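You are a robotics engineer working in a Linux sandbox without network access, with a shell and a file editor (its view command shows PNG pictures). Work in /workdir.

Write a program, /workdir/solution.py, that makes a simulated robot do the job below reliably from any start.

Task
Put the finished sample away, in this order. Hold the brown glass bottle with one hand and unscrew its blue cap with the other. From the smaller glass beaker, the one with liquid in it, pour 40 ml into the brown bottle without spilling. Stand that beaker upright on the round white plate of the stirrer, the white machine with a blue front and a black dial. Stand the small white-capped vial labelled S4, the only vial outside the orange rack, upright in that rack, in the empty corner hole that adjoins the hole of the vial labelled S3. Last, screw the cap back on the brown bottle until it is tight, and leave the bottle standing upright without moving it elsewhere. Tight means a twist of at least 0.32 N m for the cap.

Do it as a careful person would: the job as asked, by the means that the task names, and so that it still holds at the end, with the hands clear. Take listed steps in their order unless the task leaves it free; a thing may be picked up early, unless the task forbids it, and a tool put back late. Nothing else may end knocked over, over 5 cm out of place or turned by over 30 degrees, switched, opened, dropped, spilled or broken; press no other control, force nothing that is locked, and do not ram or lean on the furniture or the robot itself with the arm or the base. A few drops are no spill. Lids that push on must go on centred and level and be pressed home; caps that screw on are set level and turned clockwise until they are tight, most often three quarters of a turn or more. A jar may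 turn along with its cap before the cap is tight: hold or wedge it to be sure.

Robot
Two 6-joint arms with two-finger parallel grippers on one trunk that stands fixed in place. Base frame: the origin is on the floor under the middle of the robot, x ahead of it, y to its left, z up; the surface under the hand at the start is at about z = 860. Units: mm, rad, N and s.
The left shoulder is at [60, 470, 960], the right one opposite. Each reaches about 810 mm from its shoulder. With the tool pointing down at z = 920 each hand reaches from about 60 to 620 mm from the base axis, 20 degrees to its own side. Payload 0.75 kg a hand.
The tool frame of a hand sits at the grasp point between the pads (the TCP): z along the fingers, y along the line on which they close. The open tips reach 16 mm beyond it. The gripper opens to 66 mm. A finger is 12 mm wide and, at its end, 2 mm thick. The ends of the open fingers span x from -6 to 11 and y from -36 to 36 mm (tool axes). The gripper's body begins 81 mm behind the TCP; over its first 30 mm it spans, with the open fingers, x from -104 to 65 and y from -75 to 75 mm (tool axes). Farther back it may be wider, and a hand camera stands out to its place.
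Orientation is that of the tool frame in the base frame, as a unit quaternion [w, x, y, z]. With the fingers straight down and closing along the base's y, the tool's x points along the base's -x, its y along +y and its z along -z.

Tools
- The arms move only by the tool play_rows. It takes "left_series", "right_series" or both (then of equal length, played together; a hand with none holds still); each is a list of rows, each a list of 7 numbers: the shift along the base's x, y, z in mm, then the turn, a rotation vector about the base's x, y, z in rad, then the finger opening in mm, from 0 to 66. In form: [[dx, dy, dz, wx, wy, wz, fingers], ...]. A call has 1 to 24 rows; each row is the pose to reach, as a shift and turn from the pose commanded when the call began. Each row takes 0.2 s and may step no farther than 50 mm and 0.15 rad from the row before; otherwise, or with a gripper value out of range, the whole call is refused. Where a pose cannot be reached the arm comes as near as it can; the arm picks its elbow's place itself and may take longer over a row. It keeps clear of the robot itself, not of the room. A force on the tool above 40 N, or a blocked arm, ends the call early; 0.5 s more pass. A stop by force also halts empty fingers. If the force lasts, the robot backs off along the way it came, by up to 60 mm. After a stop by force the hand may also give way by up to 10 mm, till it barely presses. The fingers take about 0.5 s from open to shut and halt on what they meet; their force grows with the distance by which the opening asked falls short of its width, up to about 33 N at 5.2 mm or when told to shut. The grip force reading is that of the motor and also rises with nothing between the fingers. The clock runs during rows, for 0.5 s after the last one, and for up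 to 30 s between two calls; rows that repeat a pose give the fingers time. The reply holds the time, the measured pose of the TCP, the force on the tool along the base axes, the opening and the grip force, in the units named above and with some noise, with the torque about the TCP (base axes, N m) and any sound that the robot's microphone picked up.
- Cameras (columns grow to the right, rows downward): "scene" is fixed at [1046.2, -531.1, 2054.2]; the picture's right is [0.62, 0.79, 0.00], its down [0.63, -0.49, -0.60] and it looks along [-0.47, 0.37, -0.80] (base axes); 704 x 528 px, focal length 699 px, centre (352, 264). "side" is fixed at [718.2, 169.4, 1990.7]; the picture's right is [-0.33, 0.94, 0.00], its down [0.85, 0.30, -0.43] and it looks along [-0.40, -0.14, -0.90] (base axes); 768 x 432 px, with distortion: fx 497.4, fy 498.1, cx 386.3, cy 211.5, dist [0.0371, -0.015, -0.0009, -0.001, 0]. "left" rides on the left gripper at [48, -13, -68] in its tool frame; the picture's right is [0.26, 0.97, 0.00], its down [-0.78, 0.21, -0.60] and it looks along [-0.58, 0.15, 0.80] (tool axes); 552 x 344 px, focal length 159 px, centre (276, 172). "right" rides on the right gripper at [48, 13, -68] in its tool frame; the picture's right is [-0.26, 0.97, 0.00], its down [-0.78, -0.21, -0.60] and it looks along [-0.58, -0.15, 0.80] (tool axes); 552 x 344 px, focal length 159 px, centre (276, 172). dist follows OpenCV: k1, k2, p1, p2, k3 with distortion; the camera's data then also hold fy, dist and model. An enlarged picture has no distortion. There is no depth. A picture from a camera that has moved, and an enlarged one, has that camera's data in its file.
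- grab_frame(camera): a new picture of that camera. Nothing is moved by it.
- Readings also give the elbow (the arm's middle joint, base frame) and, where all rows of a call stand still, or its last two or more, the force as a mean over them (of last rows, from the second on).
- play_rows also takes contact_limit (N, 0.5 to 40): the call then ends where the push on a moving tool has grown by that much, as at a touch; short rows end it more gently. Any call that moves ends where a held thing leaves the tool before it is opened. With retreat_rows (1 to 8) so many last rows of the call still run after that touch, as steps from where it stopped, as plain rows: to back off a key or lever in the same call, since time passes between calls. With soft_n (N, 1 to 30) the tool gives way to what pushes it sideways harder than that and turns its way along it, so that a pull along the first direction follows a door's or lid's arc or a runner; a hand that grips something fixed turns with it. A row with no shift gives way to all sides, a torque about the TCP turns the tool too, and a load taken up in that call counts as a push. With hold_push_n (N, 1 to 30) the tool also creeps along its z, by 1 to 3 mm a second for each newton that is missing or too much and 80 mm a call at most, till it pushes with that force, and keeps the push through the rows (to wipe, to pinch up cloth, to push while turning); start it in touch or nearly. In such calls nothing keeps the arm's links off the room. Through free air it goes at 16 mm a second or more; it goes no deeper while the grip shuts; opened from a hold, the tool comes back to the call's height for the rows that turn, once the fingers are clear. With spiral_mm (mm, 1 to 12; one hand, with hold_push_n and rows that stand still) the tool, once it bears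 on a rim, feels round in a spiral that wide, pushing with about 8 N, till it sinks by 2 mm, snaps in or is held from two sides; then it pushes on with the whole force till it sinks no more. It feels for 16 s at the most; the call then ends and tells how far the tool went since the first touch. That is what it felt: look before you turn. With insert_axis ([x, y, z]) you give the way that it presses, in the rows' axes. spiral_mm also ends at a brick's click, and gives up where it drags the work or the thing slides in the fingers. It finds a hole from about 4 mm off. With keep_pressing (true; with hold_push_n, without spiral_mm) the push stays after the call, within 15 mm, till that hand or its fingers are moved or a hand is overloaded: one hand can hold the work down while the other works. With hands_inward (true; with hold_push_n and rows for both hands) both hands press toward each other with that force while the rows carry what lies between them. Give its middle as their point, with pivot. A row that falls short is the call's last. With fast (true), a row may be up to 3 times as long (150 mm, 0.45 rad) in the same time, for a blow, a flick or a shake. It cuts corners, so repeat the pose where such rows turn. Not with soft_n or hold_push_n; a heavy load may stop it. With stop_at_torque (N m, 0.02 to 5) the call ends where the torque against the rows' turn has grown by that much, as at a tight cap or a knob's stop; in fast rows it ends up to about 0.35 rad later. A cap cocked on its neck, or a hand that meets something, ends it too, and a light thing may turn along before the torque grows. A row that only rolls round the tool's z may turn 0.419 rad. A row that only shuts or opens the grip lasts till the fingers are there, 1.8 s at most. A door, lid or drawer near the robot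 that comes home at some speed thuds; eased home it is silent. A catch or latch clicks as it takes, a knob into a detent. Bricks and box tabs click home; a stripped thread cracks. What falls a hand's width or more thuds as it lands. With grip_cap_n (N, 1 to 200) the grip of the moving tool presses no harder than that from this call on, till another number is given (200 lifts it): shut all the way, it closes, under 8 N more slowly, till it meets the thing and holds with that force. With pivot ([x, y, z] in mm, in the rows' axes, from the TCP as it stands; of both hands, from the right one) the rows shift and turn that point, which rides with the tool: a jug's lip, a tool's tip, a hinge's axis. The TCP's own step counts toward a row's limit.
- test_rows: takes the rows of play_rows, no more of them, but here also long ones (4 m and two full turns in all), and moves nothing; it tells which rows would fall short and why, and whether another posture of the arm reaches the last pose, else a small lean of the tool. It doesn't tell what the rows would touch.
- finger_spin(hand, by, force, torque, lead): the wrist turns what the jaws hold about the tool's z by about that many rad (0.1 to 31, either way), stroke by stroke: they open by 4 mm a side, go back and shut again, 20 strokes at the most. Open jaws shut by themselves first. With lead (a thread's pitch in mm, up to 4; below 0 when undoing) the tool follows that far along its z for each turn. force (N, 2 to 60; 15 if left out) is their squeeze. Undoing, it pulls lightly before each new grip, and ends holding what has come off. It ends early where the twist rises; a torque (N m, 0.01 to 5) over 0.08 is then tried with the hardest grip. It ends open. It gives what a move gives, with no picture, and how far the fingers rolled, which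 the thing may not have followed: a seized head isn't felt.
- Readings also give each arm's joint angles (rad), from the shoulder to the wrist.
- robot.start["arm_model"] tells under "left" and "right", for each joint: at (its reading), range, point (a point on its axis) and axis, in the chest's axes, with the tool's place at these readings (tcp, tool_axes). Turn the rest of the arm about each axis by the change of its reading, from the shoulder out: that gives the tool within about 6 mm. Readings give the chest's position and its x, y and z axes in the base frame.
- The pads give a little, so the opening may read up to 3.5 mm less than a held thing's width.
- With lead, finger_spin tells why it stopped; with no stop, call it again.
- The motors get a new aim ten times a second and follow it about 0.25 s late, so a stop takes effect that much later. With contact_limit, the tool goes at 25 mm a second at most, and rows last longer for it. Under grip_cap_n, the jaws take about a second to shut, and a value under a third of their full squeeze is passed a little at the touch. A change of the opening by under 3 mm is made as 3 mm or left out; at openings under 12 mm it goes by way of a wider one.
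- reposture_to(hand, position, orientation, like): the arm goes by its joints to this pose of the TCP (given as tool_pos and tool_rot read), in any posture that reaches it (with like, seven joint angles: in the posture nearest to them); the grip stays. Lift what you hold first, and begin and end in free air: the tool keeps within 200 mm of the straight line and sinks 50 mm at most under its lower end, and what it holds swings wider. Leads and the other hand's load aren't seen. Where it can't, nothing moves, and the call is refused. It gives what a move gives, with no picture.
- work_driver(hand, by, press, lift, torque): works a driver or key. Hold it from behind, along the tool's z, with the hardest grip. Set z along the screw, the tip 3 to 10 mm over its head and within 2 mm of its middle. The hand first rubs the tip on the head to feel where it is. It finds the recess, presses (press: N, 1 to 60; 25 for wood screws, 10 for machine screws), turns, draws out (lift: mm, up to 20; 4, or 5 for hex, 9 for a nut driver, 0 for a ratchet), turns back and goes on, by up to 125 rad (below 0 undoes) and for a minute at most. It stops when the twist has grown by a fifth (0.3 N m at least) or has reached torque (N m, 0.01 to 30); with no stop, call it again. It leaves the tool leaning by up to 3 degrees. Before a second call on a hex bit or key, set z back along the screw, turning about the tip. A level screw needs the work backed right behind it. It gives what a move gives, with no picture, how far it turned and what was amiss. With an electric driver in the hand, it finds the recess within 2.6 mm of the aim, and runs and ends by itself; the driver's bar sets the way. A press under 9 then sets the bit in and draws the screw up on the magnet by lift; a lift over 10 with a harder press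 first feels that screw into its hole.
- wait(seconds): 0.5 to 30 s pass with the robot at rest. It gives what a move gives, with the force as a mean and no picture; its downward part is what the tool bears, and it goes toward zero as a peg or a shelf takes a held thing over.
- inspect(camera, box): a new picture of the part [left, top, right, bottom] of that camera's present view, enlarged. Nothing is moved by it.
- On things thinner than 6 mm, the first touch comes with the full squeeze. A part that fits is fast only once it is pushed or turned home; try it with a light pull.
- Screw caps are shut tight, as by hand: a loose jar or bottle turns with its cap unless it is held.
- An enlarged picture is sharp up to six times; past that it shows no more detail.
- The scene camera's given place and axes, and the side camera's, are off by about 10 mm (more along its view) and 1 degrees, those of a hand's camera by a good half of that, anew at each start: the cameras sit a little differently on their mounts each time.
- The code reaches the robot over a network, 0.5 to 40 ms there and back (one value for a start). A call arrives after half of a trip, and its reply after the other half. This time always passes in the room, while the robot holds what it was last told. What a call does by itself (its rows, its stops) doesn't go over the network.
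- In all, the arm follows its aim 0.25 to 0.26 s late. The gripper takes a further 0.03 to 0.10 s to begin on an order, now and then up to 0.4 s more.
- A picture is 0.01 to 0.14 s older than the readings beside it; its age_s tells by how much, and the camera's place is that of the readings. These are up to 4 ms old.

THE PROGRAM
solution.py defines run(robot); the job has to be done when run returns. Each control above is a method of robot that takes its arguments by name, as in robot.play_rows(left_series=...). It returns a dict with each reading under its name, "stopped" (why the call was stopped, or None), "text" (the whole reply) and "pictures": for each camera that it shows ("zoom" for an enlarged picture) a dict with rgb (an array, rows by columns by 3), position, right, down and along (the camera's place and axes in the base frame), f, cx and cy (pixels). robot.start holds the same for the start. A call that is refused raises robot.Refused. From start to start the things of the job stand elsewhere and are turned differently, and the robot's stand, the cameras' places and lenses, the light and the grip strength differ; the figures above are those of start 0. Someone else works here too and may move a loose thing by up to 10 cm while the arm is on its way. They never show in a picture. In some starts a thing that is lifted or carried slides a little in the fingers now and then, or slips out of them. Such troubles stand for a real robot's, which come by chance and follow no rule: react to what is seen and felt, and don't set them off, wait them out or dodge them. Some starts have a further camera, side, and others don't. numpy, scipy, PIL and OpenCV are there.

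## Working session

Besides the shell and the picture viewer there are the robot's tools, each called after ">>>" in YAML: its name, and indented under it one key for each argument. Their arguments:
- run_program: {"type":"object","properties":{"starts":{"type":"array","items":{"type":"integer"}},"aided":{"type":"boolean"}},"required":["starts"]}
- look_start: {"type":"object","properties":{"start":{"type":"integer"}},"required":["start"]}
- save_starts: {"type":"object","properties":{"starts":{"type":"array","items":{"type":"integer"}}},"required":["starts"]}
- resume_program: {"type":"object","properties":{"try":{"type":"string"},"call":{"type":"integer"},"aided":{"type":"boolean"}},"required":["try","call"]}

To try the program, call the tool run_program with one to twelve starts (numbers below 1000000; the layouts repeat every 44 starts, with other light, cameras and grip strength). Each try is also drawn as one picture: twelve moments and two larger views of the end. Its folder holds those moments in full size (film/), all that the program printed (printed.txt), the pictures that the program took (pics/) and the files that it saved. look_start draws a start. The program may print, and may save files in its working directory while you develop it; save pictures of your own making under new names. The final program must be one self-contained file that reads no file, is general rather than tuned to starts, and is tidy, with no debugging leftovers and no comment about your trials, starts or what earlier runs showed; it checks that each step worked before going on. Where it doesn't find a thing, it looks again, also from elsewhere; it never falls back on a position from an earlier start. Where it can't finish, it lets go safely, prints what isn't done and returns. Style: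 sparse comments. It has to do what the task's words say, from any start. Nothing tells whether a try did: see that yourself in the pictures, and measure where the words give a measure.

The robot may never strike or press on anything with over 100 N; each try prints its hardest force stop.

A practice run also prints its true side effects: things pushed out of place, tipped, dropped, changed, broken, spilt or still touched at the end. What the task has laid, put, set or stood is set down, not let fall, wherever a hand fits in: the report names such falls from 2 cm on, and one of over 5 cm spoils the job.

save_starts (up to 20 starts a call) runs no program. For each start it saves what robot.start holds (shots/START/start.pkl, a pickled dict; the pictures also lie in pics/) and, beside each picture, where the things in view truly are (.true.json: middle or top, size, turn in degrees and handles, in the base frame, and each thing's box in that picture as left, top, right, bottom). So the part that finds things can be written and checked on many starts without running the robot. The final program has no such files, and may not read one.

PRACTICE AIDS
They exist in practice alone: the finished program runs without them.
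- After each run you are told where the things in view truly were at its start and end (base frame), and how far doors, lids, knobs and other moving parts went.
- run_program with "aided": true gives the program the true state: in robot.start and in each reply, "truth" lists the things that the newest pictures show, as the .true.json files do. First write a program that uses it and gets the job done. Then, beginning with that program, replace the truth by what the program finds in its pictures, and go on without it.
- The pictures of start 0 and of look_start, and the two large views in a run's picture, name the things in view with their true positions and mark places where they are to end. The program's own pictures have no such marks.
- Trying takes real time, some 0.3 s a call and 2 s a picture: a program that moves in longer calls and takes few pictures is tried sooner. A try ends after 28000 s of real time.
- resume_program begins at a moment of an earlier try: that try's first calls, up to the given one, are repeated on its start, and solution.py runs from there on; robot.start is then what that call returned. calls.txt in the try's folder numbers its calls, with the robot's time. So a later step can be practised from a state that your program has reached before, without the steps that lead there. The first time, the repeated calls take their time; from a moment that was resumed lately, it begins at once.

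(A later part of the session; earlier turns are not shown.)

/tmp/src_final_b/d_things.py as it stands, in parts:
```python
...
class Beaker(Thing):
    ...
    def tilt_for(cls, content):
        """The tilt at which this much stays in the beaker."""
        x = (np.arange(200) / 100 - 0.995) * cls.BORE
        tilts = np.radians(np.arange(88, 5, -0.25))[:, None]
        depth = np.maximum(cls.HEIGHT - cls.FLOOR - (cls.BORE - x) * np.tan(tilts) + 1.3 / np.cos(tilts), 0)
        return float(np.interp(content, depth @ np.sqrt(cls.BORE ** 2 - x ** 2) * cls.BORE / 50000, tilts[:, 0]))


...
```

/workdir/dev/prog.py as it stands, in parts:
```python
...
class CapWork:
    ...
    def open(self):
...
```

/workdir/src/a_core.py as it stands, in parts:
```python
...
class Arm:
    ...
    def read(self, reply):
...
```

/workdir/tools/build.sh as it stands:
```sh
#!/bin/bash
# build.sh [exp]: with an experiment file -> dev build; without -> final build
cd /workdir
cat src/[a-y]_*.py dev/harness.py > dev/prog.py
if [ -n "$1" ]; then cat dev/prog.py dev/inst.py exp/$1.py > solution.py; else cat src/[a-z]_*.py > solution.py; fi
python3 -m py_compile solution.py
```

```bash
cd /workdir && python3 dev/pours.py 066 | cut -c1-330; cat > dev/tops.py <<'E'
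import re,sys,glob
import numpy as np
exec(open('src/a_core.py').read()+open('src/c_fit.py').read()+open('src/d_things.py').read())
rows=[]
for d in sorted(sum([glob.glob('runs/%s*/log.txt'%a) for a in sys.argv[1:]],[])):
    tip=None; c0=None
    for l in open(d):
        w=l.split()
        if 'Pouring.tip' in l: tip=w[3:6]
        if 'Pouring.measure' in l:
            c=float(w[-1])
            if tip and c0<35 and tip[2]!='None':
                t0=np.degrees(Beaker.tilt_for(c0)); rows.append((float(tip[1])-t0,float(tip[2])-t0,c0-c,c0,d[5:-8]))
            tip=None; c0=c
for r in sorted(rows): print('cmd %+.2f true %+.2f yield %.1f from %.1f %s'%r)
print(np.degrees(Beaker.tilt_for(17)-Beaker.tilt_for(18)))
E
python3 dev/tops.py 057 059 060 061 063 066
```

```text
066_start197 55.6>19.2 s0.25 at 76.7/74.6(53) off-1.8 | 19.2>13.9 s0.25 at 78.1/78.0(70) off-1.4
066_start198 55.3>16.5 s-0.25 at 77.0/76.8(54) off-1.0
066_start204 57.3>22.6 s0.00 at 75.8/75.6(52) off+1.0 | 22.6>19.2 s-0.25 at 77.0/76.9(68) off+0.5 | 19.2>16.6 s-0.25 at 77.8/77.8(70) off-0.0
066_start207 
066_start208 54.9>25.2 s0.25 at 77.2/72.5(54) off-0.7 | 25.2>15.6 s0.25 at 78.1/78.1(67) off-0.4
066_start213 55.3>15.6 s0.25 at 76.9/76.9(54) off-1.5
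066_start215 55.5>16.3 s-0.50 at 76.8/77.0(54) off-1.1
066_start234 55.6>17.7 s-0.50 at 76.8/76.9(53) off-0.3 | 17.7>17.4 s-0.50 at 78.2/78.0(71) off+0.7 | 17.2>17.1 s-0.50 at 78.4/78.1(69) off+0.6 | 17.1>17.1 s-0.50 at 78.4/78.2(71) off+0.6 | 17.1>15.3 s-0.50 at 78.9/78.4(71) off-0.2
066_start319 57.4>19.8 s-0.50 at 75.7/75.7(53) off-0.4 | 19.7>18.2 s-0.50 at 77.2/72.7(72) off-4.3
066_start33 54.8>15.8 s0.25 at 77.2/77.4(54) off-0.9
cmd +0.59 true -0.41 yield 0.6 from 20.6 060_start195
cmd +0.68 true +0.29 yield 0.6 from 16.9 060_start198
cmd +0.75 true +0.61 yield 2.1 from 17.4 057_start182
cmd +0.78 true -0.41 yield 0.1 from 18.1 060_start193
cmd +0.83 true +0.65 yield 1.8 from 19.0 060_start189
cmd +0.85 true +0.68 yield 0.1 from 17.1 066_start234
cmd +0.87 true +0.89 yield 2.0 from 19.0 063_start209
cmd +0.88 true +0.74 yield 2.0 from 16.6 061_start233
cmd +0.88 true +0.61 yield 0.1 from 17.2 066_start234
cmd +1.00 true +0.59 yield 0.7 from 18.6 061_start231
cmd +1.00 true +1.26 yield 0.1 from 19.3 063_start218
cmd +1.02 true +0.86 yield 0.3 from 17.7 066_start234
cmd +1.10 true +0.98 yield 1.2 from 17.0 063_start208
cmd +1.11 true +1.08 yield 1.8 from 20.2 063_start214
cmd +1.14 true -3.41 yield 1.5 from 19.7 066_start319
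cmd +1.22 true +1.35 yield 0.9 from 19.0 061_start205
cmd +1.24 true +0.69 yield 1.3 from 20.9 063_start216
cmd +1.32 true +0.84 yield 1.7 from 17.1 066_start234
cmd +1.34 true +1.36 yield 2.8 from 18.6 061_start203
cmd +1.34 true +1.26 yield 1.8 from 19.4 057_start176
cmd +1.40 true +1.49 yield 2.7 from 19.2 066_start204
cmd +1.40 true +1.36 yield 0.4 from 21.2 063_start216
cmd +1.41 true +0.98 yield 1.5 from 18.9 063_start212
cmd +1.49 true +1.51 yield 0.8 from 19.2 063_start218
cmd +1.54 true +1.55 yield 1.9 from 20.9 061_start205
cmd +1.65 true +0.70 yield 4.4 from 19.2 061_start234
cmd +1.70 true +1.68 yield 5.3 from 19.2 066_start197
cmd +1.87 true +2.04 yield 2.3 from 20.1 060_start192
cmd +2.33 true +2.33 yield 7.3 from 23.3 063_start207
cmd +2.41 true +2.29 yield 3.3 from 22.6 066_start204
cmd +4.91 true +4.85 yield 9.6 from 25.2 066_start208
0.5689995073048724
```

```bash
cd /workdir && tools/build.sh && cp solution.py exp/final_c.py.txt && diff exp/final_b.py.txt solution.py; python3 -m pyflakes solution.py 2>&1 | head; awk 'length>140' solution.py | wc -l
```

```text
307,310c307,330
<         poses = [self.forward(self.q + s * (goal - self.q)) for s in np.linspace(0, 1, 9)]
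<         way = max(max(norm(b[1] - a[1]), 300 * norm(turn_of(b[0] @ a[0].T))) for a, b in zip(poses, poses[1:])) * 8
<         way = max(way, 150 * np.abs(goal - self.q).max())
<         return self.follow([self.q + s * (goal - self.q) for s in self.eased(way / (0.2 * speed))], **options)
---
>         for again in range(2):
>             if again:
>                 self.cross(goal)
>             poses = [self.forward(self.q + s * (goal - self.q)) for s in np.linspace(0, 1, 9)]
>             way = max(max(norm(b[1] - a[1]), 300 * norm(turn_of(b[0] @ a[0].T))) for a, b in zip(poses, poses[1:])) * 8
>             way = max(way, 150 * np.abs(goal - self.q).max())
>             stop = self.follow([self.q + s * (goal - self.q) for s in self.eased(way / (0.2 * speed))], **options)
>             if stop or abs(self.q[4]) > 0.06 or 'out of reach' not in self.reply['text']:
>                 break
>         return stop
> 
>     def cross(self, goal):
>         """Rows may fall short at a straight wrist: take it past there, a little way towards the goal."""
>         step = (goal - self.q) * 0.12 / max(abs(goal[4] - self.q[4]), 0.12)
>         aim = self.q + step + np.clip(6 * step, -self.PLAY, self.PLAY)
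>         sent, like = aim - self.sag(aim), np.zeros(7)
>         like[self.JOINTS] = sent * self.sign
>         R, p = self.forward(sent)
>         try:
>             self.call('reposture_to', hand=self.side, position=p.tolist(), like=like.tolist(),
>                       orientation=np.roll(Rotation.from_matrix(R).as_quat(), 1).tolist())
>             self.aim = aim
>         except self.robot.Refused as refusal:
>             print(f'The {self.side} arm keeps its posture: {refusal}')
1802,1803c1822,1823
<         self.before = self.spout = self.missed = None
<         self.poured = 0.0
---
>         self.content = self.spout = self.missed = None
>         self.poured, self.spilt, self.tipped = 0.0, 0.0, False
1899c1919
<     def tip(self, side, direction, content, end):
---
>     def tip(self, side, direction, end):
1902c1922
<         tilt = start = Beaker.tilt_for(content) - 0.11
---
>         tilt = start = Beaker.tilt_for(self.content) - 0.11
1910c1930
<         self.before = content
---
>         self.tipped = True
1935,1936c1955,1959
<             if self.before is not None:
<                 self.poured, self.before = self.poured + self.before - content, None
---
>             if self.tipped:
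>                 self.poured += self.content - content
>             elif self.content is not None and self.content - content > 3:
>                 self.spilt += self.content - content
>             self.content, self.tipped = content, False
1946c1969
<             self.tip(side, direction, content, end)
---
>             self.tip(side, direction, end)
2102c2125,2130
<     print('All done.' if excess < 3 else f'Not done as asked: {excess:.1f} ml too much went into the bottle.')
---
>     if pouring.spilt:
>         print(f'Not done as asked: about {pouring.spilt:.0f} ml was spilt.')
>     elif excess > 3:
>         print(f'Not done as asked: {excess:.1f} ml too much went into the bottle.')
>     else:
>         print('All done.')
python3.13: No module named pyflakes
0
```

>>> run_program:
  starts: [324,325,326,327,328,329,330,331,332,333,334,335]

```text
start 324: the program ran to its end; ended at 960 s after 531 calls; force stops 0; side effects: none; picture: runs/067_start324/film.png
truly, at the start (base frame, mm): lab bottle middle [376.0, -5.0, 928.0], turned -79.0 degrees; small beaker middle [378.0, -202.0, 896.0], turned 115.0 degrees; stirrer plate top [700.0, -120.0, 930.0], turned -90.0 degrees; sample vial middle [400.0, 100.0, 888.0], turned -90.0 degrees; vial rack back third hole top [583.0, 134.0, 864.0], turned -87.0 degrees; measuring cylinder middle [540.0, -440.0, 985.0], turned -90.0 degrees; jar lid middle [535.0, -620.0, 929.0], turned -100.0 degrees; weighing dish middle [538.0, -535.0, 871.0], turned -90.0 degrees; fluorescence detector zero key middle [601.0, 641.0, 992.0], slid to -0.0 (shut 0.0, open 1.0); salt jar middle [535.0, -620.0, 896.0], turned -100.0 degrees; glass syringe middle [537.0, 374.0, 865.0], turned 86.0 degrees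; fluorescence detector read key middle [601.0, 641.0, 961.0], slid to -0.0 (shut 0.0, open 1.0); cell lid middle [694.0, 511.0, 1059.0], turned to -0.0 degrees (shut 0.0, open 120.0); bottle cap middle [560.0, -735.0, 983.0], turned -80.0 degrees; syringe plunger middle [531.0, 296.0, 865.0], slid to -0.0 (shut 0.0, open 60.0); fluorescence detector ok key middle [600.0, 669.0, 953.0], slid to -0.0 (shut 0.0, open 1.0)
truly, at the end (base frame, mm): lab bottle middle [374.0, -9.0, 928.0], turned -81.0 degrees; small beaker middle [701.0, -119.0, 966.0], turned 103.0 degrees; stirrer plate top [700.0, -120.0, 930.0], turned -90.0 degrees; sample vial middle [585.0, 132.0, 892.0], turned -75.0 degrees; vial rack back third hole top [583.0, 134.0, 864.0], turned -87.0 degrees; measuring cylinder middle [540.0, -440.0, 985.0], turned -90.0 degrees; jar lid middle [535.0, -620.0, 929.0], turned -100.0 degrees; glass syringe middle [537.0, 374.0, 865.0], turned 86.0 degrees; weighing dish middle [538.0, -535.0, 871.0], turned -90.0 degrees; syringe plunger middle [531.0, 296.0, 865.0], slid to -0.0 (shut 0.0, open 60.0); vial cap middle [537.0, 216.0, 918.0], turned -100.0 degrees; fluorescence detector zero key middle [601.0, 641.0, 992.0], slid to -0.0 (shut 0.0, open 1.0); mixer cup middle [630.0, -330.0, 951.0], slid to -0.0 (shut 0.0, open 4.0); sealed reference cell middle [608.0, 389.0, 891.0], turned -94.0 degrees; salt jar middle [535.0, -620.0, 896.0], turned -100.0 degrees; sealed reference cell middle [606.0, 363.0, 891.0], turned -94.0 degrees
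truly, parts that move: fluorescence detector zero key slides from 0 (shut) to 1 (open) mm: -0 at the start, -0 to -0 on the way, -0 at the end; fluorescence detector read key slides from 0 (shut) to 1 (open) mm: -0 at the start, -0 to -0 on the way, -0 at the end; cell lid turns from 0 (shut) to 120 (open) degrees: -0 at the start, -0 to -0 on the way, -0 at the end; syringe plunger slides from 0 (shut) to 60 (open) mm: -0 at the start, -0 to -0 on the way, -0 at the end; fluorescence detector ok key slides from 0 (shut) to 1 (open) mm: -0 at the start, -0 to -0 on the way, -0 at the end; mixer cup slides from 0 (shut) to 4 (open) mm: -0 at the start, -0 to -0 on the way, -0 at the end; stirrer dial turns from 0 (shut) to 180 (open) degrees: 0 at the start, 0 to 0 on the way, 0 at the end; spare eject button slides from 0 (shut) to 2 (open) mm: -0 at the start, -0 to -0 on the way, -0 at the end
Poured 40.6 ml.
Trouble in standing vial S4 in the rack: the vial S4 has slid in the fingers.
All done.

start 325: the program ran to its end; ended at 832 s after 484 calls; force stops 0; side effects: none; picture: runs/067_start325/film.png
truly, at the start (base frame, mm): lab bottle middle [346.0, -135.0, 928.0], turned 34.0 degrees; small beaker middle [371.0, -326.0, 896.0], turned -165.0 degrees; stirrer plate top [700.0, -270.0, 930.0], turned -90.0 degrees; sample vial middle [400.0, -50.0, 888.0], turned -90.0 degrees; vial rack back third hole top [583.0, -16.0, 864.0], turned -87.0 degrees; cap middle [346.0, -135.0, 989.0], turned 34.0 degrees; fluorescence detector zero key middle [601.0, 491.0, 992.0], slid to -0.0 (shut 0.0, open 1.0); fluorescence detector read key middle [601.0, 491.0, 961.0], slid to -0.0 (shut 0.0, open 1.0); vial cap middle [400.0, -50.0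, 914.0], turned -90.0 degrees; fluorescence detector ok key middle [600.0, 519.0, 953.0], slid to -0.0 (shut 0.0, open 1.0); medium beaker middle [535.0, -260.0, 907.0], turned -70.0 degrees; cell lid middle [694.0, 361.0, 1059.0], turned to -0.0 degrees (shut 0.0, open 120.0); bottle cap middle [650.0, -145.0, 1023.0], turned -90.0 degrees; stir bar middle [538.0, -161.0, 864.0], turned -70.0 degrees; vial cap middle [541.0, -18.0, 918.0], turned -84.0 degrees; stirrer dial middle [586.0, -309.0, 894.0], turned to 0.0 degrees (shut 0.0, open 180.0)
truly, at the end (base frame, mm): lab bottle middle [345.0, -130.0, 928.0], turned 38.0 degrees; small beaker middle [701.0, -269.0, 966.0], turned -173.0 degrees; stirrer plate top [700.0, -270.0, 930.0], turned -90.0 degrees; sample vial middle [584.0, -15.0, 892.0], turned -76.0 degrees; vial rack back third hole top [583.0, -16.0, 864.0], turned -87.0 degrees; fluorescence detector zero key middle [601.0, 491.0, 992.0], slid to -0.0 (shut 0.0, open 1.0); cap middle [345.0, -130.0, 989.0], turned -6.0 degrees; measuring cylinder middle [540.0, -590.0, 985.0], turned -90.0 degrees; sponge middle [525.0, -400.0, 873.0]; fluorescence detector read key middle [601.0, 491.0, 961.0], slid to -0.0 (shut 0.0, open 1.0); fluorescence detector ok key middle [600.0, 519.0, 953.0], slid to -0.0 (shut 0.0, open 1.0); medium beaker middle [535.0, -260.0, 907.0], turned -70.0 degrees; mixer cup middle [630.0, -480.0, 951.0], slid to -0.0 (shut 0.0, open 4.0); stirrer dial middle [586.0, -309.0, 894.0], turned to 0.0 degrees (shut 0.0, open 180.0); cell lid middle [694.0, 361.0, 1059.0], turned to -0.0 degrees (shut 0.0, open 120.0); vortex mixer middle [630.0, -480.0, 899.0], turned -95.0 degrees
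truly, parts that move: fluorescence detector zero key slides from 0 (shut) to 1 (open) mm: -0 at the start, -0 to -0 on the way, -0 at the end; fluorescence detector read key slides from 0 (shut) to 1 (open) mm: -0 at the start, -0 to -0 on the way, -0 at the end; fluorescence detector ok key slides from 0 (shut) to 1 (open) mm: -0 at the start, -0 to -0 on the way, -0 at the end; cell lid turns from 0 (shut) to 120 (open) degrees: -0 at the start, -0 to -0 on the way, -0 at the end; stirrer dial turns from 0 (shut) to 180 (open) degrees: 0 at the start, 0 to 0 on the way, 0 at the end; mixer cup slides from 0 (shut) to 4 (open) mm: -0 at the start, -0 to -0 on the way, -0 at the end; syringe plunger slides from 0 (shut) to 60 (open) mm: -0 at the start, -0 to -0 on the way, -0 at the end; spare computer power button slides from 0 (shut) to 2 (open) mm: -0 at the start, -0 to -0 on the way, -0 at the end
Poured 38.9 ml.
All done.

start 326: the program ran to its end; ended at 960 s after 541 calls; force stops 0; side effects: none; picture: runs/067_start326/film.png
truly, at the start (base frame, mm): lab bottle middle [424.0, 16.0, 928.0], turned 171.0 degrees; small beaker middle [365.0, -187.0, 896.0], turned 100.0 degrees; stirrer plate top [700.0, -120.0, 930.0], turned -90.0 degrees; sample vial middle [400.0, 100.0, 888.0], turned -90.0 degrees; vial rack back third hole top [583.0, 134.0, 864.0], turned -87.0 degrees; cap middle [424.0, 16.0, 989.0], turned 171.0 degrees; fluorescence detector zero key middle [601.0, 640.0, 992.0], slid to -0.0 (shut 0.0, open 1.0); glass syringe middle [537.0, 374.0, 865.0], turned 86.0 degrees; fluorescence detector read key middle [601.0, 640.0, 961.0], slid to -0.0 (shut 0.0, open 1.0); vial cap middle [400.0, 100.0, 914.0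], turned -90.0 degrees; cell lid middle [694.0, 511.0, 1059.0], turned to -0.0 degrees (shut 0.0, open 120.0); fluorescence detector ok key middle [600.0, 668.0, 953.0], slid to -0.0 (shut 0.0, open 1.0); syringe plunger middle [531.0, 296.0, 865.0], slid to -0.0 (shut 0.0, open 60.0); medium beaker middle [535.0, -110.0, 907.0], turned -70.0 degrees; sealed reference cell middle [608.0, 389.0, 891.0], turned -94.0 degrees; sealed reference cell middle [606.0, 363.0, 891.0], turned -94.0 degrees
truly, at the end (base frame, mm): lab bottle middle [422.0, 12.0, 928.0], turned 166.0 degrees; small beaker middle [694.0, -125.0, 966.0], turned 83.0 degrees; stirrer plate top [700.0, -120.0, 930.0], turned -90.0 degrees; sample vial middle [584.0, 134.0, 892.0], turned -76.0 degrees; vial rack back third hole top [583.0, 134.0, 864.0], turned -87.0 degrees; measuring cylinder middle [540.0, -440.0, 985.0], turned -90.0 degrees; jar lid middle [535.0, -620.0, 929.0], turned -100.0 degrees; glass syringe middle [537.0, 374.0, 865.0], turned 86.0 degrees; weighing dish middle [538.0, -535.0, 871.0], turned -90.0 degrees; syringe plunger middle [531.0, 296.0, 865.0], slid to -0.0 (shut 0.0, open 60.0); vial cap middle [537.0, 216.0, 918.0], turned -100.0 degrees; mixer cup middle [630.0, -330.0, 951.0], slid to -0.0 (shut 0.0, open 4.0); fluorescence detector zero key middle [601.0, 640.0, 992.0], slid to -0.0 (shut 0.0, open 1.0); sealed reference cell middle [608.0, 389.0, 891.0], turned -94.0 degrees; salt jar middle [535.0, -620.0, 896.0], turned -100.0 degrees; sealed reference cell middle [606.0, 363.0, 891.0], turned -94.0 degrees
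truly, parts that move: fluorescence detector zero key slides from 0 (shut) to 1 (open) mm: -0 at the start, -0 to -0 on the way, -0 at the end; fluorescence detector read key slides from 0 (shut) to 1 (open) mm: -0 at the start, -0 to -0 on the way, -0 at the end; cell lid turns from 0 (shut) to 120 (open) degrees: -0 at the start, -0 to -0 on the way, -0 at the end; fluorescence detector ok key slides from 0 (shut) to 1 (open) mm: -0 at the start, -0 to -0 on the way, -0 at the end; syringe plunger slides from 0 (shut) to 60 (open) mm: -0 at the start, -0 to -0 on the way, -0 at the end; mixer cup slides from 0 (shut) to 4 (open) mm: -0 at the start, -0 to -0 on the way, -0 at the end; stirrer dial turns from 0 (shut) to 180 (open) degrees: 0 at the start, 0 to 0 on the way, 0 at the end; spare eject button slides from 0 (shut) to 2 (open) mm: -0 at the start, -0 to -0 on the way, -0 at the end
Poured 39.0 ml.
All done.

start 327: the program ran to its end; ended at 702 s after 411 calls; force stops 0; side effects: none; picture: runs/067_start327/film.png
truly, at the start (base frame, mm): lab bottle middle [332.0, -63.0, 928.0], turned -125.0 degrees; small beaker middle [394.0, -194.0, 896.0], turned 56.0 degrees; stirrer plate top [700.0, -120.0, 930.0], turned -90.0 degrees; sample vial middle [400.0, 100.0, 888.0], turned -90.0 degrees; vial rack back third hole top [583.0, 134.0, 864.0], turned -87.0 degrees; cap middle [332.0, -63.0, 989.0], turned -125.0 degrees; fluorescence detector zero key middle [601.0, 640.0, 992.0], slid to -0.0 (shut 0.0, open 1.0); medium beaker middle [535.0, -110.0, 907.0], turned -70.0 degrees; glass syringe middle [537.0, 374.0, 865.0], turned 86.0 degrees; fluorescence detector digit three key middle [600.0, 677.0, 999.0],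 slid to -0.0 (shut 0.0, open 1.0); fluorescence detector read key middle [601.0, 640.0, 961.0], slid to -0.0 (shut 0.0, open 1.0); sponge middle [525.0, -250.0, 873.0]; cell lid middle [694.0, 511.0, 1059.0], turned to -0.0 degrees (shut 0.0, open 120.0); syringe plunger middle [531.0, 296.0, 865.0], slid to -0.0 (shut 0.0, open 60.0); sealed reference cell middle [608.0, 389.0, 891.0], turned -94.0 degrees; fluorescence detector ok key middle [600.0, 668.0, 953.0], slid to -0.0 (shut 0.0, open 1.0)
truly, at the end (base frame, mm): lab bottle middle [329.0, -60.0, 928.0], turned -126.0 degrees; small beaker middle [699.0, -120.0, 966.0], turned 45.0 degrees; stirrer plate top [700.0, -120.0, 930.0], turned -90.0 degrees; sample vial middle [585.0, 132.0, 892.0], turned -76.0 degrees; vial rack back third hole top [583.0, 134.0, 864.0], turned -87.0 degrees; measuring cylinder middle [540.0, -440.0, 985.0], turned -90.0 degrees; jar lid middle [535.0, -620.0, 929.0], turned -100.0 degrees; glass syringe middle [537.0, 374.0, 865.0], turned 86.0 degrees; weighing dish middle [538.0, -535.0, 871.0], turned -90.0 degrees; mixer cup middle [630.0, -330.0, 951.0], slid to -0.0 (shut 0.0, open 4.0); syringe plunger middle [531.0, 296.0, 865.0], slid to -0.0 (shut 0.0, open 60.0); fluorescence detector zero key middle [601.0, 640.0, 992.0], slid to -0.0 (shut 0.0, open 1.0); vial cap middle [537.0, 216.0, 918.0], turned -100.0 degrees; salt jar middle [535.0, -620.0, 896.0], turned -100.0 degrees; sealed reference cell middle [608.0, 389.0, 891.0], turned -94.0 degrees; sponge middle [525.0, -250.0, 873.0]
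truly, parts that move: fluorescence detector zero key slides from 0 (shut) to 1 (open) mm: -0 at the start, -0 to -0 on the way, -0 at the end; fluorescence detector digit three key slides from 0 (shut) to 1 (open) mm: -0 at the start, -0 to -0 on the way, -0 at the end; fluorescence detector read key slides from 0 (shut) to 1 (open) mm: -0 at the start, -0 to -0 on the way, -0 at the end; cell lid turns from 0 (shut) to 120 (open) degrees: -0 at the start, -0 to -0 on the way, -0 at the end; syringe plunger slides from 0 (shut) to 60 (open) mm: -0 at the start, -0 to -0 on the way, -0 at the end; fluorescence detector ok key slides from 0 (shut) to 1 (open) mm: -0 at the start, -0 to -0 on the way, -0 at the end; stirrer dial turns from 0 (shut) to 180 (open) degrees: 0 at the start, 0 to 0 on the way, 0 at the end; tare key slides from 0 (shut) to 2 (open) mm: -0 at the start, -0 to -0 on the way, -0 at the end
Poured 40.7 ml.
All done.

start 328: the program ran to its end; ended at 742 s after 425 calls; force stops 0; side effects: none; picture: runs/067_start328/film.png
truly, at the start (base frame, mm): lab bottle middle [397.0, -78.0, 928.0], turned -120.0 degrees; small beaker middle [399.0, -312.0, 896.0], turned -44.0 degrees; stirrer plate top [700.0, -220.0, 930.0], turned -90.0 degrees; sample vial middle [400.0, 0.0, 888.0], turned -90.0 degrees; vial rack back third hole top [583.0, 34.0, 864.0], turned -87.0 degrees; cap middle [397.0, -78.0, 989.0], turned -120.0 degrees; fluorescence detector zero key middle [601.0, 540.0, 992.0], slid to -0.0 (shut 0.0, open 1.0); fluorescence detector ex key middle [600.0, 560.0, 999.0], slid to -0.0 (shut 0.0, open 1.0); fluorescence detector digit two key middle [599.0, 594.0, 999.0], slid to -0.0 (shut 0.0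, open 1.0); fluorescence detector read key middle [601.0, 540.0, 961.0], slid to -0.0 (shut 0.0, open 1.0); fluorescence detector ok key middle [600.0, 568.0, 953.0], slid to -0.0 (shut 0.0, open 1.0); vial cap middle [400.0, 0.0, 914.0], turned -90.0 degrees; medium beaker middle [535.0, -210.0, 907.0], turned -70.0 degrees; cell lid middle [694.0, 411.0, 1059.0], turned to -0.0 degrees (shut 0.0, open 120.0); glass syringe middle [537.0, 274.0, 865.0], turned 86.0 degrees; sponge middle [525.0, -350.0, 873.0]
truly, at the end (base frame, mm): lab bottle middle [393.0, -76.0, 928.0], turned -121.0 degrees; small beaker middle [701.0, -219.0, 966.0], turned -48.0 degrees; stirrer plate top [700.0, -220.0, 930.0], turned -90.0 degrees; sample vial middle [584.0, 32.0, 892.0], turned -76.0 degrees; vial rack back third hole top [583.0, 34.0, 864.0], turned -87.0 degrees; measuring cylinder middle [540.0, -540.0, 985.0], turned -90.0 degrees; fluorescence detector zero key middle [601.0, 540.0, 992.0], slid to -0.0 (shut 0.0, open 1.0); fluorescence detector ex key middle [600.0, 560.0, 999.0], slid to -0.0 (shut 0.0, open 1.0); fluorescence detector digit two key middle [599.0, 594.0, 999.0], slid to -0.0 (shut 0.0, open 1.0); fluorescence detector read key middle [601.0, 540.0, 961.0], slid to -0.0 (shut 0.0, open 1.0); sponge middle [525.0, -350.0, 873.0]; fluorescence detector ok key middle [600.0, 568.0, 953.0], slid to -0.0 (shut 0.0, open 1.0); mixer cup middle [630.0, -430.0, 951.0], slid to -0.0 (shut 0.0, open 4.0); cell lid middle [694.0, 411.0, 1059.0], turned to -0.0 degrees (shut 0.0, open 120.0); glass syringe middle [537.0, 274.0, 865.0], turned 86.0 degrees; cap middle [393.0, -76.0, 989.0], turned 135.0 degrees
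truly, parts that move: fluorescence detector zero key slides from 0 (shut) to 1 (open) mm: -0 at the start, -0 to -0 on the way, -0 at the end; fluorescence detector ex key slides from 0 (shut) to 1 (open) mm: -0 at the start, -0 to -0 on the way, -0 at the end; fluorescence detector digit two key slides from 0 (shut) to 1 (open) mm: -0 at the start, -0 to -0 on the way, -0 at the end; fluorescence detector read key slides from 0 (shut) to 1 (open) mm: -0 at the start, -0 to -0 on the way, -0 at the end; fluorescence detector ok key slides from 0 (shut) to 1 (open) mm: -0 at the start, -0 to -0 on the way, -0 at the end; cell lid turns from 0 (shut) to 120 (open) degrees: -0 at the start, -0 to -0 on the way, -0 at the end; mixer cup slides from 0 (shut) to 4 (open) mm: -0 at the start, -0 to -0 on the way, -0 at the end; stirrer dial turns from 0 (shut) to 180 (open) degrees: 0 at the start, 0 to 0 on the way, 0 at the end
Poured 38.6 ml.
All done.

start 329: the program ran to its end; ended at 742 s after 429 calls; force stops 0; side effects: none; picture: runs/067_start329/film.png
truly, at the start (base frame, mm): lab bottle middle [439.0, -117.0, 928.0], turned 89.0 degrees; small beaker middle [444.0, -301.0, 896.0], turned 75.0 degrees; stirrer plate top [700.0, -220.0, 930.0], turned -90.0 degrees; sample vial middle [400.0, 0.0, 888.0], turned -90.0 degrees; vial rack back third hole top [583.0, 34.0, 864.0], turned -87.0 degrees; cap middle [439.0, -117.0, 989.0], turned 89.0 degrees; fluorescence detector zero key middle [601.0, 541.0, 992.0], slid to -0.0 (shut 0.0, open 1.0); vial cap middle [400.0, 0.0, 914.0], turned -90.0 degrees; fluorescence detector read key middle [601.0, 541.0, 961.0], slid to -0.0 (shut 0.0, open 1.0); fluorescence detector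 ok key middle [600.0, 569.0, 953.0], slid to -0.0 (shut 0.0, open 1.0); medium beaker middle [535.0, -210.0, 907.0], turned -70.0 degrees; bottle cap middle [650.0, -95.0, 1023.0], turned -90.0 degrees; cell lid middle [694.0, 411.0, 1059.0], turned to -0.0 degrees (shut 0.0, open 120.0); spare eject button middle [686.0, -20.0, 1216.0], slid to -0.0 (shut 0.0, open 2.0); stir bar middle [538.0, -111.0, 864.0], turned -70.0 degrees; stirrer dial middle [586.0, -259.0, 894.0], turned to 0.0 degrees (shut 0.0, open 180.0)
truly, at the end (base frame, mm): lab bottle middle [435.0, -114.0, 928.0], turned 80.0 degrees; small beaker middle [697.0, -221.0, 966.0], turned 73.0 degrees; stirrer plate top [700.0, -220.0, 930.0], turned -90.0 degrees; sample vial middle [584.0, 34.0, 892.0], turned -76.0 degrees; vial rack back third hole top [583.0, 34.0, 864.0], turned -87.0 degrees; measuring cylinder middle [540.0, -540.0, 985.0], turned -90.0 degrees; fluorescence detector zero key middle [601.0, 541.0, 992.0], slid to -0.0 (shut 0.0, open 1.0); fluorescence detector read key middle [601.0, 541.0, 961.0], slid to -0.0 (shut 0.0, open 1.0); sponge middle [525.0, -350.0, 873.0]; fluorescence detector ok key middle [600.0, 569.0, 953.0], slid to -0.0 (shut 0.0, open 1.0); mixer cup middle [630.0, -430.0, 951.0], slid to -0.0 (shut 0.0, open 4.0); cap middle [435.0, -114.0, 989.0], turned -6.0 degrees; cell lid middle [694.0, 411.0, 1059.0], turned to -0.0 degrees (shut 0.0, open 120.0); medium beaker middle [535.0, -210.0, 907.0], turned -70.0 degrees; glass syringe middle [537.0, 274.0, 865.0], turned 86.0 degrees; vortex mixer middle [630.0, -430.0, 899.0], turned -95.0 degrees
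truly, parts that move: fluorescence detector zero key slides from 0 (shut) to 1 (open) mm: -0 at the start, -0 to -0 on the way, -0 at the end; fluorescence detector read key slides from 0 (shut) to 1 (open) mm: -0 at the start, -0 to -0 on the way, -0 at the end; fluorescence detector ok key slides from 0 (shut) to 1 (open) mm: -0 at the start, -0 to -0 on the way, -0 at the end; cell lid turns from 0 (shut) to 120 (open) degrees: -0 at the start, -0 to -0 on the way, -0 at the end; spare eject button slides from 0 (shut) to 2 (open) mm: -0 at the start, -0 to -0 on the way, -0 at the end; stirrer dial turns from 0 (shut) to 180 (open) degrees: 0 at the start, 0 to 0 on the way, 0 at the end; mixer cup slides from 0 (shut) to 4 (open) mm: -0 at the start, -0 to -0 on the way, -0 at the end; syringe plunger slides from 0 (shut) to 60 (open) mm: -0 at the start, -0 to -0 on the way, -0 at the end
Poured 39.7 ml.
All done.

start 330: the program ran to its end; ended at 882 s after 530 calls; force stops 0; side effects: none; picture: runs/067_start330/film.png
truly, at the start (base frame, mm): lab bottle middle [350.0, -111.0, 928.0], turned 132.0 degrees; small beaker middle [328.0, -305.0, 896.0], turned -34.0 degrees; stirrer plate top [650.0, -220.0, 930.0], turned -90.0 degrees; sample vial middle [350.0, 0.0, 888.0], turned -90.0 degrees; vial rack back third hole top [533.0, 34.0, 864.0], turned -87.0 degrees; cap middle [350.0, -111.0, 989.0], turned 132.0 degrees; fluorescence detector zero key middle [551.0, 540.0, 992.0], slid to -0.0 (shut 0.0, open 1.0); fluorescence detector ex key middle [550.0, 560.0, 999.0], slid to -0.0 (shut 0.0, open 1.0); fluorescence detector digit three key middle [550.0, 577.0, 999.0], slid to -0.0 (shut 0.0, open 1.0); fluorescence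 detector digit two key middle [549.0, 594.0, 999.0], slid to -0.0 (shut 0.0, open 1.0); fluorescence detector digit one key middle [549.0, 610.0, 999.0], slid to -0.0 (shut 0.0, open 1.0); fluorescence detector read key middle [551.0, 540.0, 961.0], slid to -0.0 (shut 0.0, open 1.0); fluorescence detector ok key middle [550.0, 568.0, 953.0], slid to -0.0 (shut 0.0, open 1.0); vial cap middle [350.0, 0.0, 914.0], turned -90.0 degrees; medium beaker middle [485.0, -210.0, 907.0], turned -70.0 degrees; cell lid middle [644.0, 411.0, 1059.0], turned to -0.0 degrees (shut 0.0, open 120.0)
truly, at the end (base frame, mm): lab bottle middle [351.0, -107.0, 928.0], turned 129.0 degrees; small beaker middle [649.0, -218.0, 966.0], turned -43.0 degrees; stirrer plate top [650.0, -220.0, 930.0], turned -90.0 degrees; sample vial middle [534.0, 32.0, 892.0], turned -76.0 degrees; vial rack back third hole top [533.0, 34.0, 864.0], turned -87.0 degrees; measuring cylinder middle [490.0, -540.0, 985.0], turned -90.0 degrees; fluorescence detector zero key middle [551.0, 540.0, 992.0], slid to -0.0 (shut 0.0, open 1.0); fluorescence detector ex key middle [550.0, 560.0, 999.0], slid to -0.0 (shut 0.0, open 1.0); fluorescence detector digit three key middle [550.0, 577.0, 999.0], slid to -0.0 (shut 0.0, open 1.0); fluorescence detector digit two key middle [549.0, 594.0, 999.0], slid to -0.0 (shut 0.0, open 1.0); fluorescence detector read key middle [551.0, 540.0, 961.0], slid to -0.0 (shut 0.0, open 1.0); fluorescence detector digit one key middle [549.0, 610.0, 999.0], slid to -0.0 (shut 0.0, open 1.0); sponge middle [475.0, -350.0, 873.0]; mixer cup middle [580.0, -430.0, 951.0], slid to -0.0 (shut 0.0, open 4.0); fluorescence detector ok key middle [550.0, 568.0, 953.0], slid to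 -0.0 (shut 0.0, open 1.0); cell lid middle [644.0, 411.0, 1059.0], turned to -0.0 degrees (shut 0.0, open 120.0)
truly, parts that move: fluorescence detector zero key slides from 0 (shut) to 1 (open) mm: -0 at the start, -0 to -0 on the way, -0 at the end; fluorescence detector ex key slides from 0 (shut) to 1 (open) mm: -0 at the start, -0 to -0 on the way, -0 at the end; fluorescence detector digit three key slides from 0 (shut) to 1 (open) mm: -0 at the start, -0 to -0 on the way, -0 at the end; fluorescence detector digit two key slides from 0 (shut) to 1 (open) mm: -0 at the start, -0 to -0 on the way, -0 at the end; fluorescence detector digit one key slides from 0 (shut) to 1 (open) mm: -0 at the start, -0 to -0 on the way, -0 at the end; fluorescence detector read key slides from 0 (shut) to 1 (open) mm: -0 at the start, -0 to -0 on the way, -0 at the end; fluorescence detector ok key slides from 0 (shut) to 1 (open) mm: -0 at the start, -0 to -0 on the way, -0 at the end; cell lid turns from 0 (shut) to 120 (open) degrees: -0 at the start, -0 to -0 on the way, -0 at the end
Trouble in pouring 40 ml: the right hand is held up.
Poured 38.7 ml.
All done.

start 331: the program ran to its end; ended at 699 s after 412 calls; force stops 0; side effects: none; picture: runs/067_start331/film.png
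truly, at the start (base frame, mm): lab bottle middle [311.0, -98.0, 928.0], turned 161.0 degrees; small beaker middle [339.0, -278.0, 896.0], turned -122.0 degrees; stirrer plate top [650.0, -220.0, 930.0], turned -90.0 degrees; sample vial middle [350.0, 0.0, 888.0], turned -90.0 degrees; vial rack back third hole top [533.0, 34.0, 864.0], turned -87.0 degrees; cap middle [311.0, -98.0, 989.0], turned 161.0 degrees; fluorescence detector zero key middle [551.0, 541.0, 992.0], slid to -0.0 (shut 0.0, open 1.0); fluorescence detector read key middle [551.0, 541.0, 961.0], slid to -0.0 (shut 0.0, open 1.0); fluorescence detector ok key middle [550.0, 569.0, 953.0], slid to -0.0 (shut 0.0, open 1.0); vial cap middle [350.0, 0.0, 914.0], turned -90.0 degrees; medium beaker middle [485.0, -210.0, 907.0], turned -70.0 degrees; cell lid middle [644.0, 411.0, 1059.0], turned to -0.0 degrees (shut 0.0, open 120.0); bottle cap middle [600.0, -95.0, 1023.0], turned -90.0 degrees; spare eject button middle [636.0, -20.0, 1216.0], slid to -0.0 (shut 0.0, open 2.0); stirrer dial middle [536.0, -259.0, 894.0], turned to 0.0 degrees (shut 0.0, open 180.0); stir bar middle [488.0, -111.0, 864.0], turned -70.0 degrees
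truly, at the end (base frame, mm): lab bottle middle [308.0, -95.0, 928.0], turned 160.0 degrees; small beaker middle [652.0, -218.0, 966.0], turned -133.0 degrees; stirrer plate top [650.0, -220.0, 930.0], turned -90.0 degrees; sample vial middle [535.0, 33.0, 892.0], turned -75.0 degrees; vial rack back third hole top [533.0, 34.0, 864.0], turned -87.0 degrees; measuring cylinder middle [490.0, -540.0, 985.0], turned -90.0 degrees; fluorescence detector zero key middle [551.0, 541.0, 992.0], slid to -0.0 (shut 0.0, open 1.0); sponge middle [475.0, -350.0, 873.0]; fluorescence detector read key middle [551.0, 541.0, 961.0], slid to -0.0 (shut 0.0, open 1.0); mixer cup middle [580.0, -430.0, 951.0], slid to -0.0 (shut 0.0, open 4.0); fluorescence detector ok key middle [550.0, 569.0, 953.0], slid to -0.0 (shut 0.0, open 1.0); cell lid middle [644.0, 411.0, 1059.0], turned to -0.0 degrees (shut 0.0, open 120.0); vortex mixer middle [580.0, -430.0, 899.0], turned -95.0 degrees; cap middle [308.0, -95.0, 989.0], turned 115.0 degrees; medium beaker middle [485.0, -210.0, 907.0], turned -70.0 degrees; stirrer dial middle [536.0, -259.0, 894.0], turned to 0.0 degrees (shut 0.0, open 180.0)
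truly, parts that move: fluorescence detector zero key slides from 0 (shut) to 1 (open) mm: -0 at the start, -0 to -0 on the way, -0 at the end; fluorescence detector read key slides from 0 (shut) to 1 (open) mm: -0 at the start, -0 to -0 on the way, -0 at the end; fluorescence detector ok key slides from 0 (shut) to 1 (open) mm: -0 at the start, -0 to -0 on the way, -0 at the end; cell lid turns from 0 (shut) to 120 (open) degrees: -0 at the start, -0 to -0 on the way, -0 at the end; spare eject button slides from 0 (shut) to 2 (open) mm: -0 at the start, -0 to -0 on the way, -0 at the end; stirrer dial turns from 0 (shut) to 180 (open) degrees: 0 at the start, 0 to 0 on the way, 0 at the end; mixer cup slides from 0 (shut) to 4 (open) mm: -0 at the start, -0 to -0 on the way, -0 at the end; spare computer power button slides from 0 (shut) to 2 (open) mm: -0 at the start, -0 to -0 on the way, -0 at the end
Poured 39.9 ml.
All done.

start 332: the program ran to its end; ended at 780 s after 467 calls; force stops 0; side effects: none; picture: runs/067_start332/film.png
truly, at the start (base frame, mm): lab bottle middle [365.0, -113.0, 928.0], turned -103.0 degrees; small beaker middle [418.0, -211.0, 896.0], turned -19.0 degrees; stirrer plate top [700.0, -120.0, 930.0], turned -90.0 degrees; sample vial middle [400.0, 100.0, 888.0], turned -90.0 degrees; vial rack back third hole top [583.0, 134.0, 864.0], turned -87.0 degrees; cap middle [365.0, -113.0, 989.0], turned -103.0 degrees; fluorescence detector zero key middle [601.0, 640.0, 992.0], slid to -0.0 (shut 0.0, open 1.0); glass syringe middle [537.0, 374.0, 865.0], turned 86.0 degrees; fluorescence detector read key middle [601.0, 640.0, 961.0], slid to -0.0 (shut 0.0, open 1.0); medium beaker middle [535.0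, -110.0, 907.0], turned -70.0 degrees; sponge middle [525.0, -250.0, 873.0]; cell lid middle [694.0, 511.0, 1059.0], turned to -0.0 degrees (shut 0.0, open 120.0); syringe plunger middle [531.0, 296.0, 865.0], slid to -0.0 (shut 0.0, open 60.0); fluorescence detector ok key middle [600.0, 668.0, 953.0], slid to -0.0 (shut 0.0, open 1.0); sealed reference cell middle [608.0, 389.0, 891.0], turned -94.0 degrees; sealed reference cell middle [606.0, 363.0, 891.0], turned -94.0 degrees
truly, at the end (base frame, mm): lab bottle middle [363.0, -111.0, 928.0], turned -107.0 degrees; small beaker middle [697.0, -120.0, 966.0], turned -20.0 degrees; stirrer plate top [700.0, -120.0, 930.0], turned -90.0 degrees; sample vial middle [586.0, 132.0, 892.0], turned -76.0 degrees; vial rack back third hole top [584.0, 134.0, 864.0], turned -87.0 degrees; measuring cylinder middle [540.0, -440.0, 985.0], turned -90.0 degrees; cap middle [363.0, -111.0, 989.0], turned -157.0 degrees; jar lid middle [535.0, -620.0, 929.0], turned -100.0 degrees; glass syringe middle [537.0, 374.0, 865.0], turned 86.0 degrees; weighing dish middle [538.0, -535.0, 871.0], turned -90.0 degrees; syringe plunger middle [531.0, 296.0, 865.0], slid to -0.0 (shut 0.0, open 60.0); vial cap middle [537.0, 216.0, 918.0], turned -100.0 degrees; fluorescence detector zero key middle [601.0, 640.0, 992.0], slid to -0.0 (shut 0.0, open 1.0); mixer cup middle [630.0, -330.0, 951.0], slid to -0.0 (shut 0.0, open 4.0); sealed reference cell middle [608.0, 389.0, 891.0], turned -94.0 degrees; salt jar middle [535.0, -620.0, 896.0], turned -100.0 degrees
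truly, parts that move: fluorescence detector zero key slides from 0 (shut) to 1 (open) mm: -0 at the start, -0 to -0 on the way, -0 at the end; fluorescence detector read key slides from 0 (shut) to 1 (open) mm: -0 at the start, -0 to -0 on the way, -0 at the end; cell lid turns from 0 (shut) to 120 (open) degrees: -0 at the start, -0 to -0 on the way, -0 at the end; syringe plunger slides from 0 (shut) to 60 (open) mm: -0 at the start, -0 to -0 on the way, -0 at the end; fluorescence detector ok key slides from 0 (shut) to 1 (open) mm: -0 at the start, -0 to -0 on the way, -0 at the end; stirrer dial turns from 0 (shut) to 180 (open) degrees: 0 at the start, 0 to 0 on the way, 0 at the end; mixer cup slides from 0 (shut) to 4 (open) mm: -0 at the start, -0 to -0 on the way, -0 at the end; spare eject button slides from 0 (shut) to 2 (open) mm: -0 at the start, -0 to -0 on the way, -0 at the end
Poured 38.8 ml.
Trouble in standing vial S4 in the rack: the vial S4 has slid in the fingers.
All done.

start 333: the program ran to its end; ended at 778 s after 471 calls; force stops 0; side effects: none; picture: runs/067_start333/film.png
truly, at the start (base frame, mm): lab bottle middle [313.0, -176.0, 928.0], turned -178.0 degrees; small beaker middle [393.0, -296.0, 896.0], turned -8.0 degrees; stirrer plate top [650.0, -220.0, 930.0], turned -90.0 degrees; sample vial middle [350.0, 0.0, 888.0], turned -90.0 degrees; vial rack back third hole top [533.0, 34.0, 864.0], turned -87.0 degrees; cap middle [313.0, -176.0, 989.0], turned -178.0 degrees; fluorescence detector zero key middle [551.0, 540.0, 992.0], slid to -0.0 (shut 0.0, open 1.0); fluorescence detector ex key middle [550.0, 560.0, 999.0], slid to -0.0 (shut 0.0, open 1.0); fluorescence detector digit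 three key middle [550.0, 577.0, 999.0], slid to -0.0 (shut 0.0, open 1.0); fluorescence detector read key middle [551.0, 540.0, 961.0], slid to -0.0 (shut 0.0, open 1.0); fluorescence detector ok key middle [550.0, 568.0, 953.0], slid to -0.0 (shut 0.0, open 1.0); medium beaker middle [485.0, -210.0, 907.0], turned -70.0 degrees; cell lid middle [644.0, 411.0, 1059.0], turned to -0.0 degrees (shut 0.0, open 120.0); sponge middle [475.0, -350.0, 873.0]; stirrer dial middle [536.0, -259.0, 894.0], turned to 0.0 degrees (shut 0.0, open 180.0); bottle cap middle [600.0, -95.0, 1023.0], turned -90.0 degrees
truly, at the end (base frame, mm): lab bottle middle [312.0, -175.0, 928.0], turned -176.0 degrees; small beaker middle [648.0, -218.0, 966.0], turned -17.0 degrees; stirrer plate top [650.0, -220.0, 930.0], turned -90.0 degrees; sample vial middle [536.0, 32.0, 892.0], turned -75.0 degrees; vial rack back third hole top [533.0, 34.0, 864.0], turned -87.0 degrees; measuring cylinder middle [490.0, -540.0, 985.0], turned -90.0 degrees; cap middle [312.0, -175.0, 989.0], turned 138.0 degrees; fluorescence detector zero key middle [551.0, 540.0, 992.0], slid to -0.0 (shut 0.0, open 1.0); fluorescence detector ex key middle [550.0, 560.0, 999.0], slid to -0.0 (shut 0.0, open 1.0); fluorescence detector digit three key middle [550.0, 577.0, 999.0], slid to -0.0 (shut 0.0, open 1.0); fluorescence detector read key middle [551.0, 540.0, 961.0], slid to -0.0 (shut 0.0, open 1.0); sponge middle [475.0, -350.0, 873.0]; mixer cup middle [580.0, -430.0, 951.0], slid to -0.0 (shut 0.0, open 4.0); fluorescence detector ok key middle [550.0, 568.0, 953.0], slid to -0.0 (shut 0.0, open 1.0); cell lid middle [644.0, 411.0, 1059.0], turned to -0.0 degrees (shut 0.0, open 120.0); vortex mixer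 middle [580.0, -430.0, 899.0], turned -95.0 degrees
truly, parts that move: fluorescence detector zero key slides from 0 (shut) to 1 (open) mm: -0 at the start, -0 to -0 on the way, -0 at the end; fluorescence detector ex key slides from 0 (shut) to 1 (open) mm: -0 at the start, -0 to -0 on the way, -0 at the end; fluorescence detector digit three key slides from 0 (shut) to 1 (open) mm: -0 at the start, -0 to -0 on the way, -0 at the end; fluorescence detector read key slides from 0 (shut) to 1 (open) mm: -0 at the start, -0 to -0 on the way, -0 at the end; fluorescence detector ok key slides from 0 (shut) to 1 (open) mm: -0 at the start, -0 to -0 on the way, -0 at the end; cell lid turns from 0 (shut) to 120 (open) degrees: -0 at the start, -0 to -0 on the way, -0 at the end; stirrer dial turns from 0 (shut) to 180 (open) degrees: 0 at the start, 0 to 0 on the way, 0 at the end; mixer cup slides from 0 (shut) to 4 (open) mm: -0 at the start, -0 to -0 on the way, -0 at the end
Poured 40.0 ml.
All done.

start 334: the program ran to its end; ended at 889 s after 514 calls; force stops 0; side effects: none; picture: runs/067_start334/film.png
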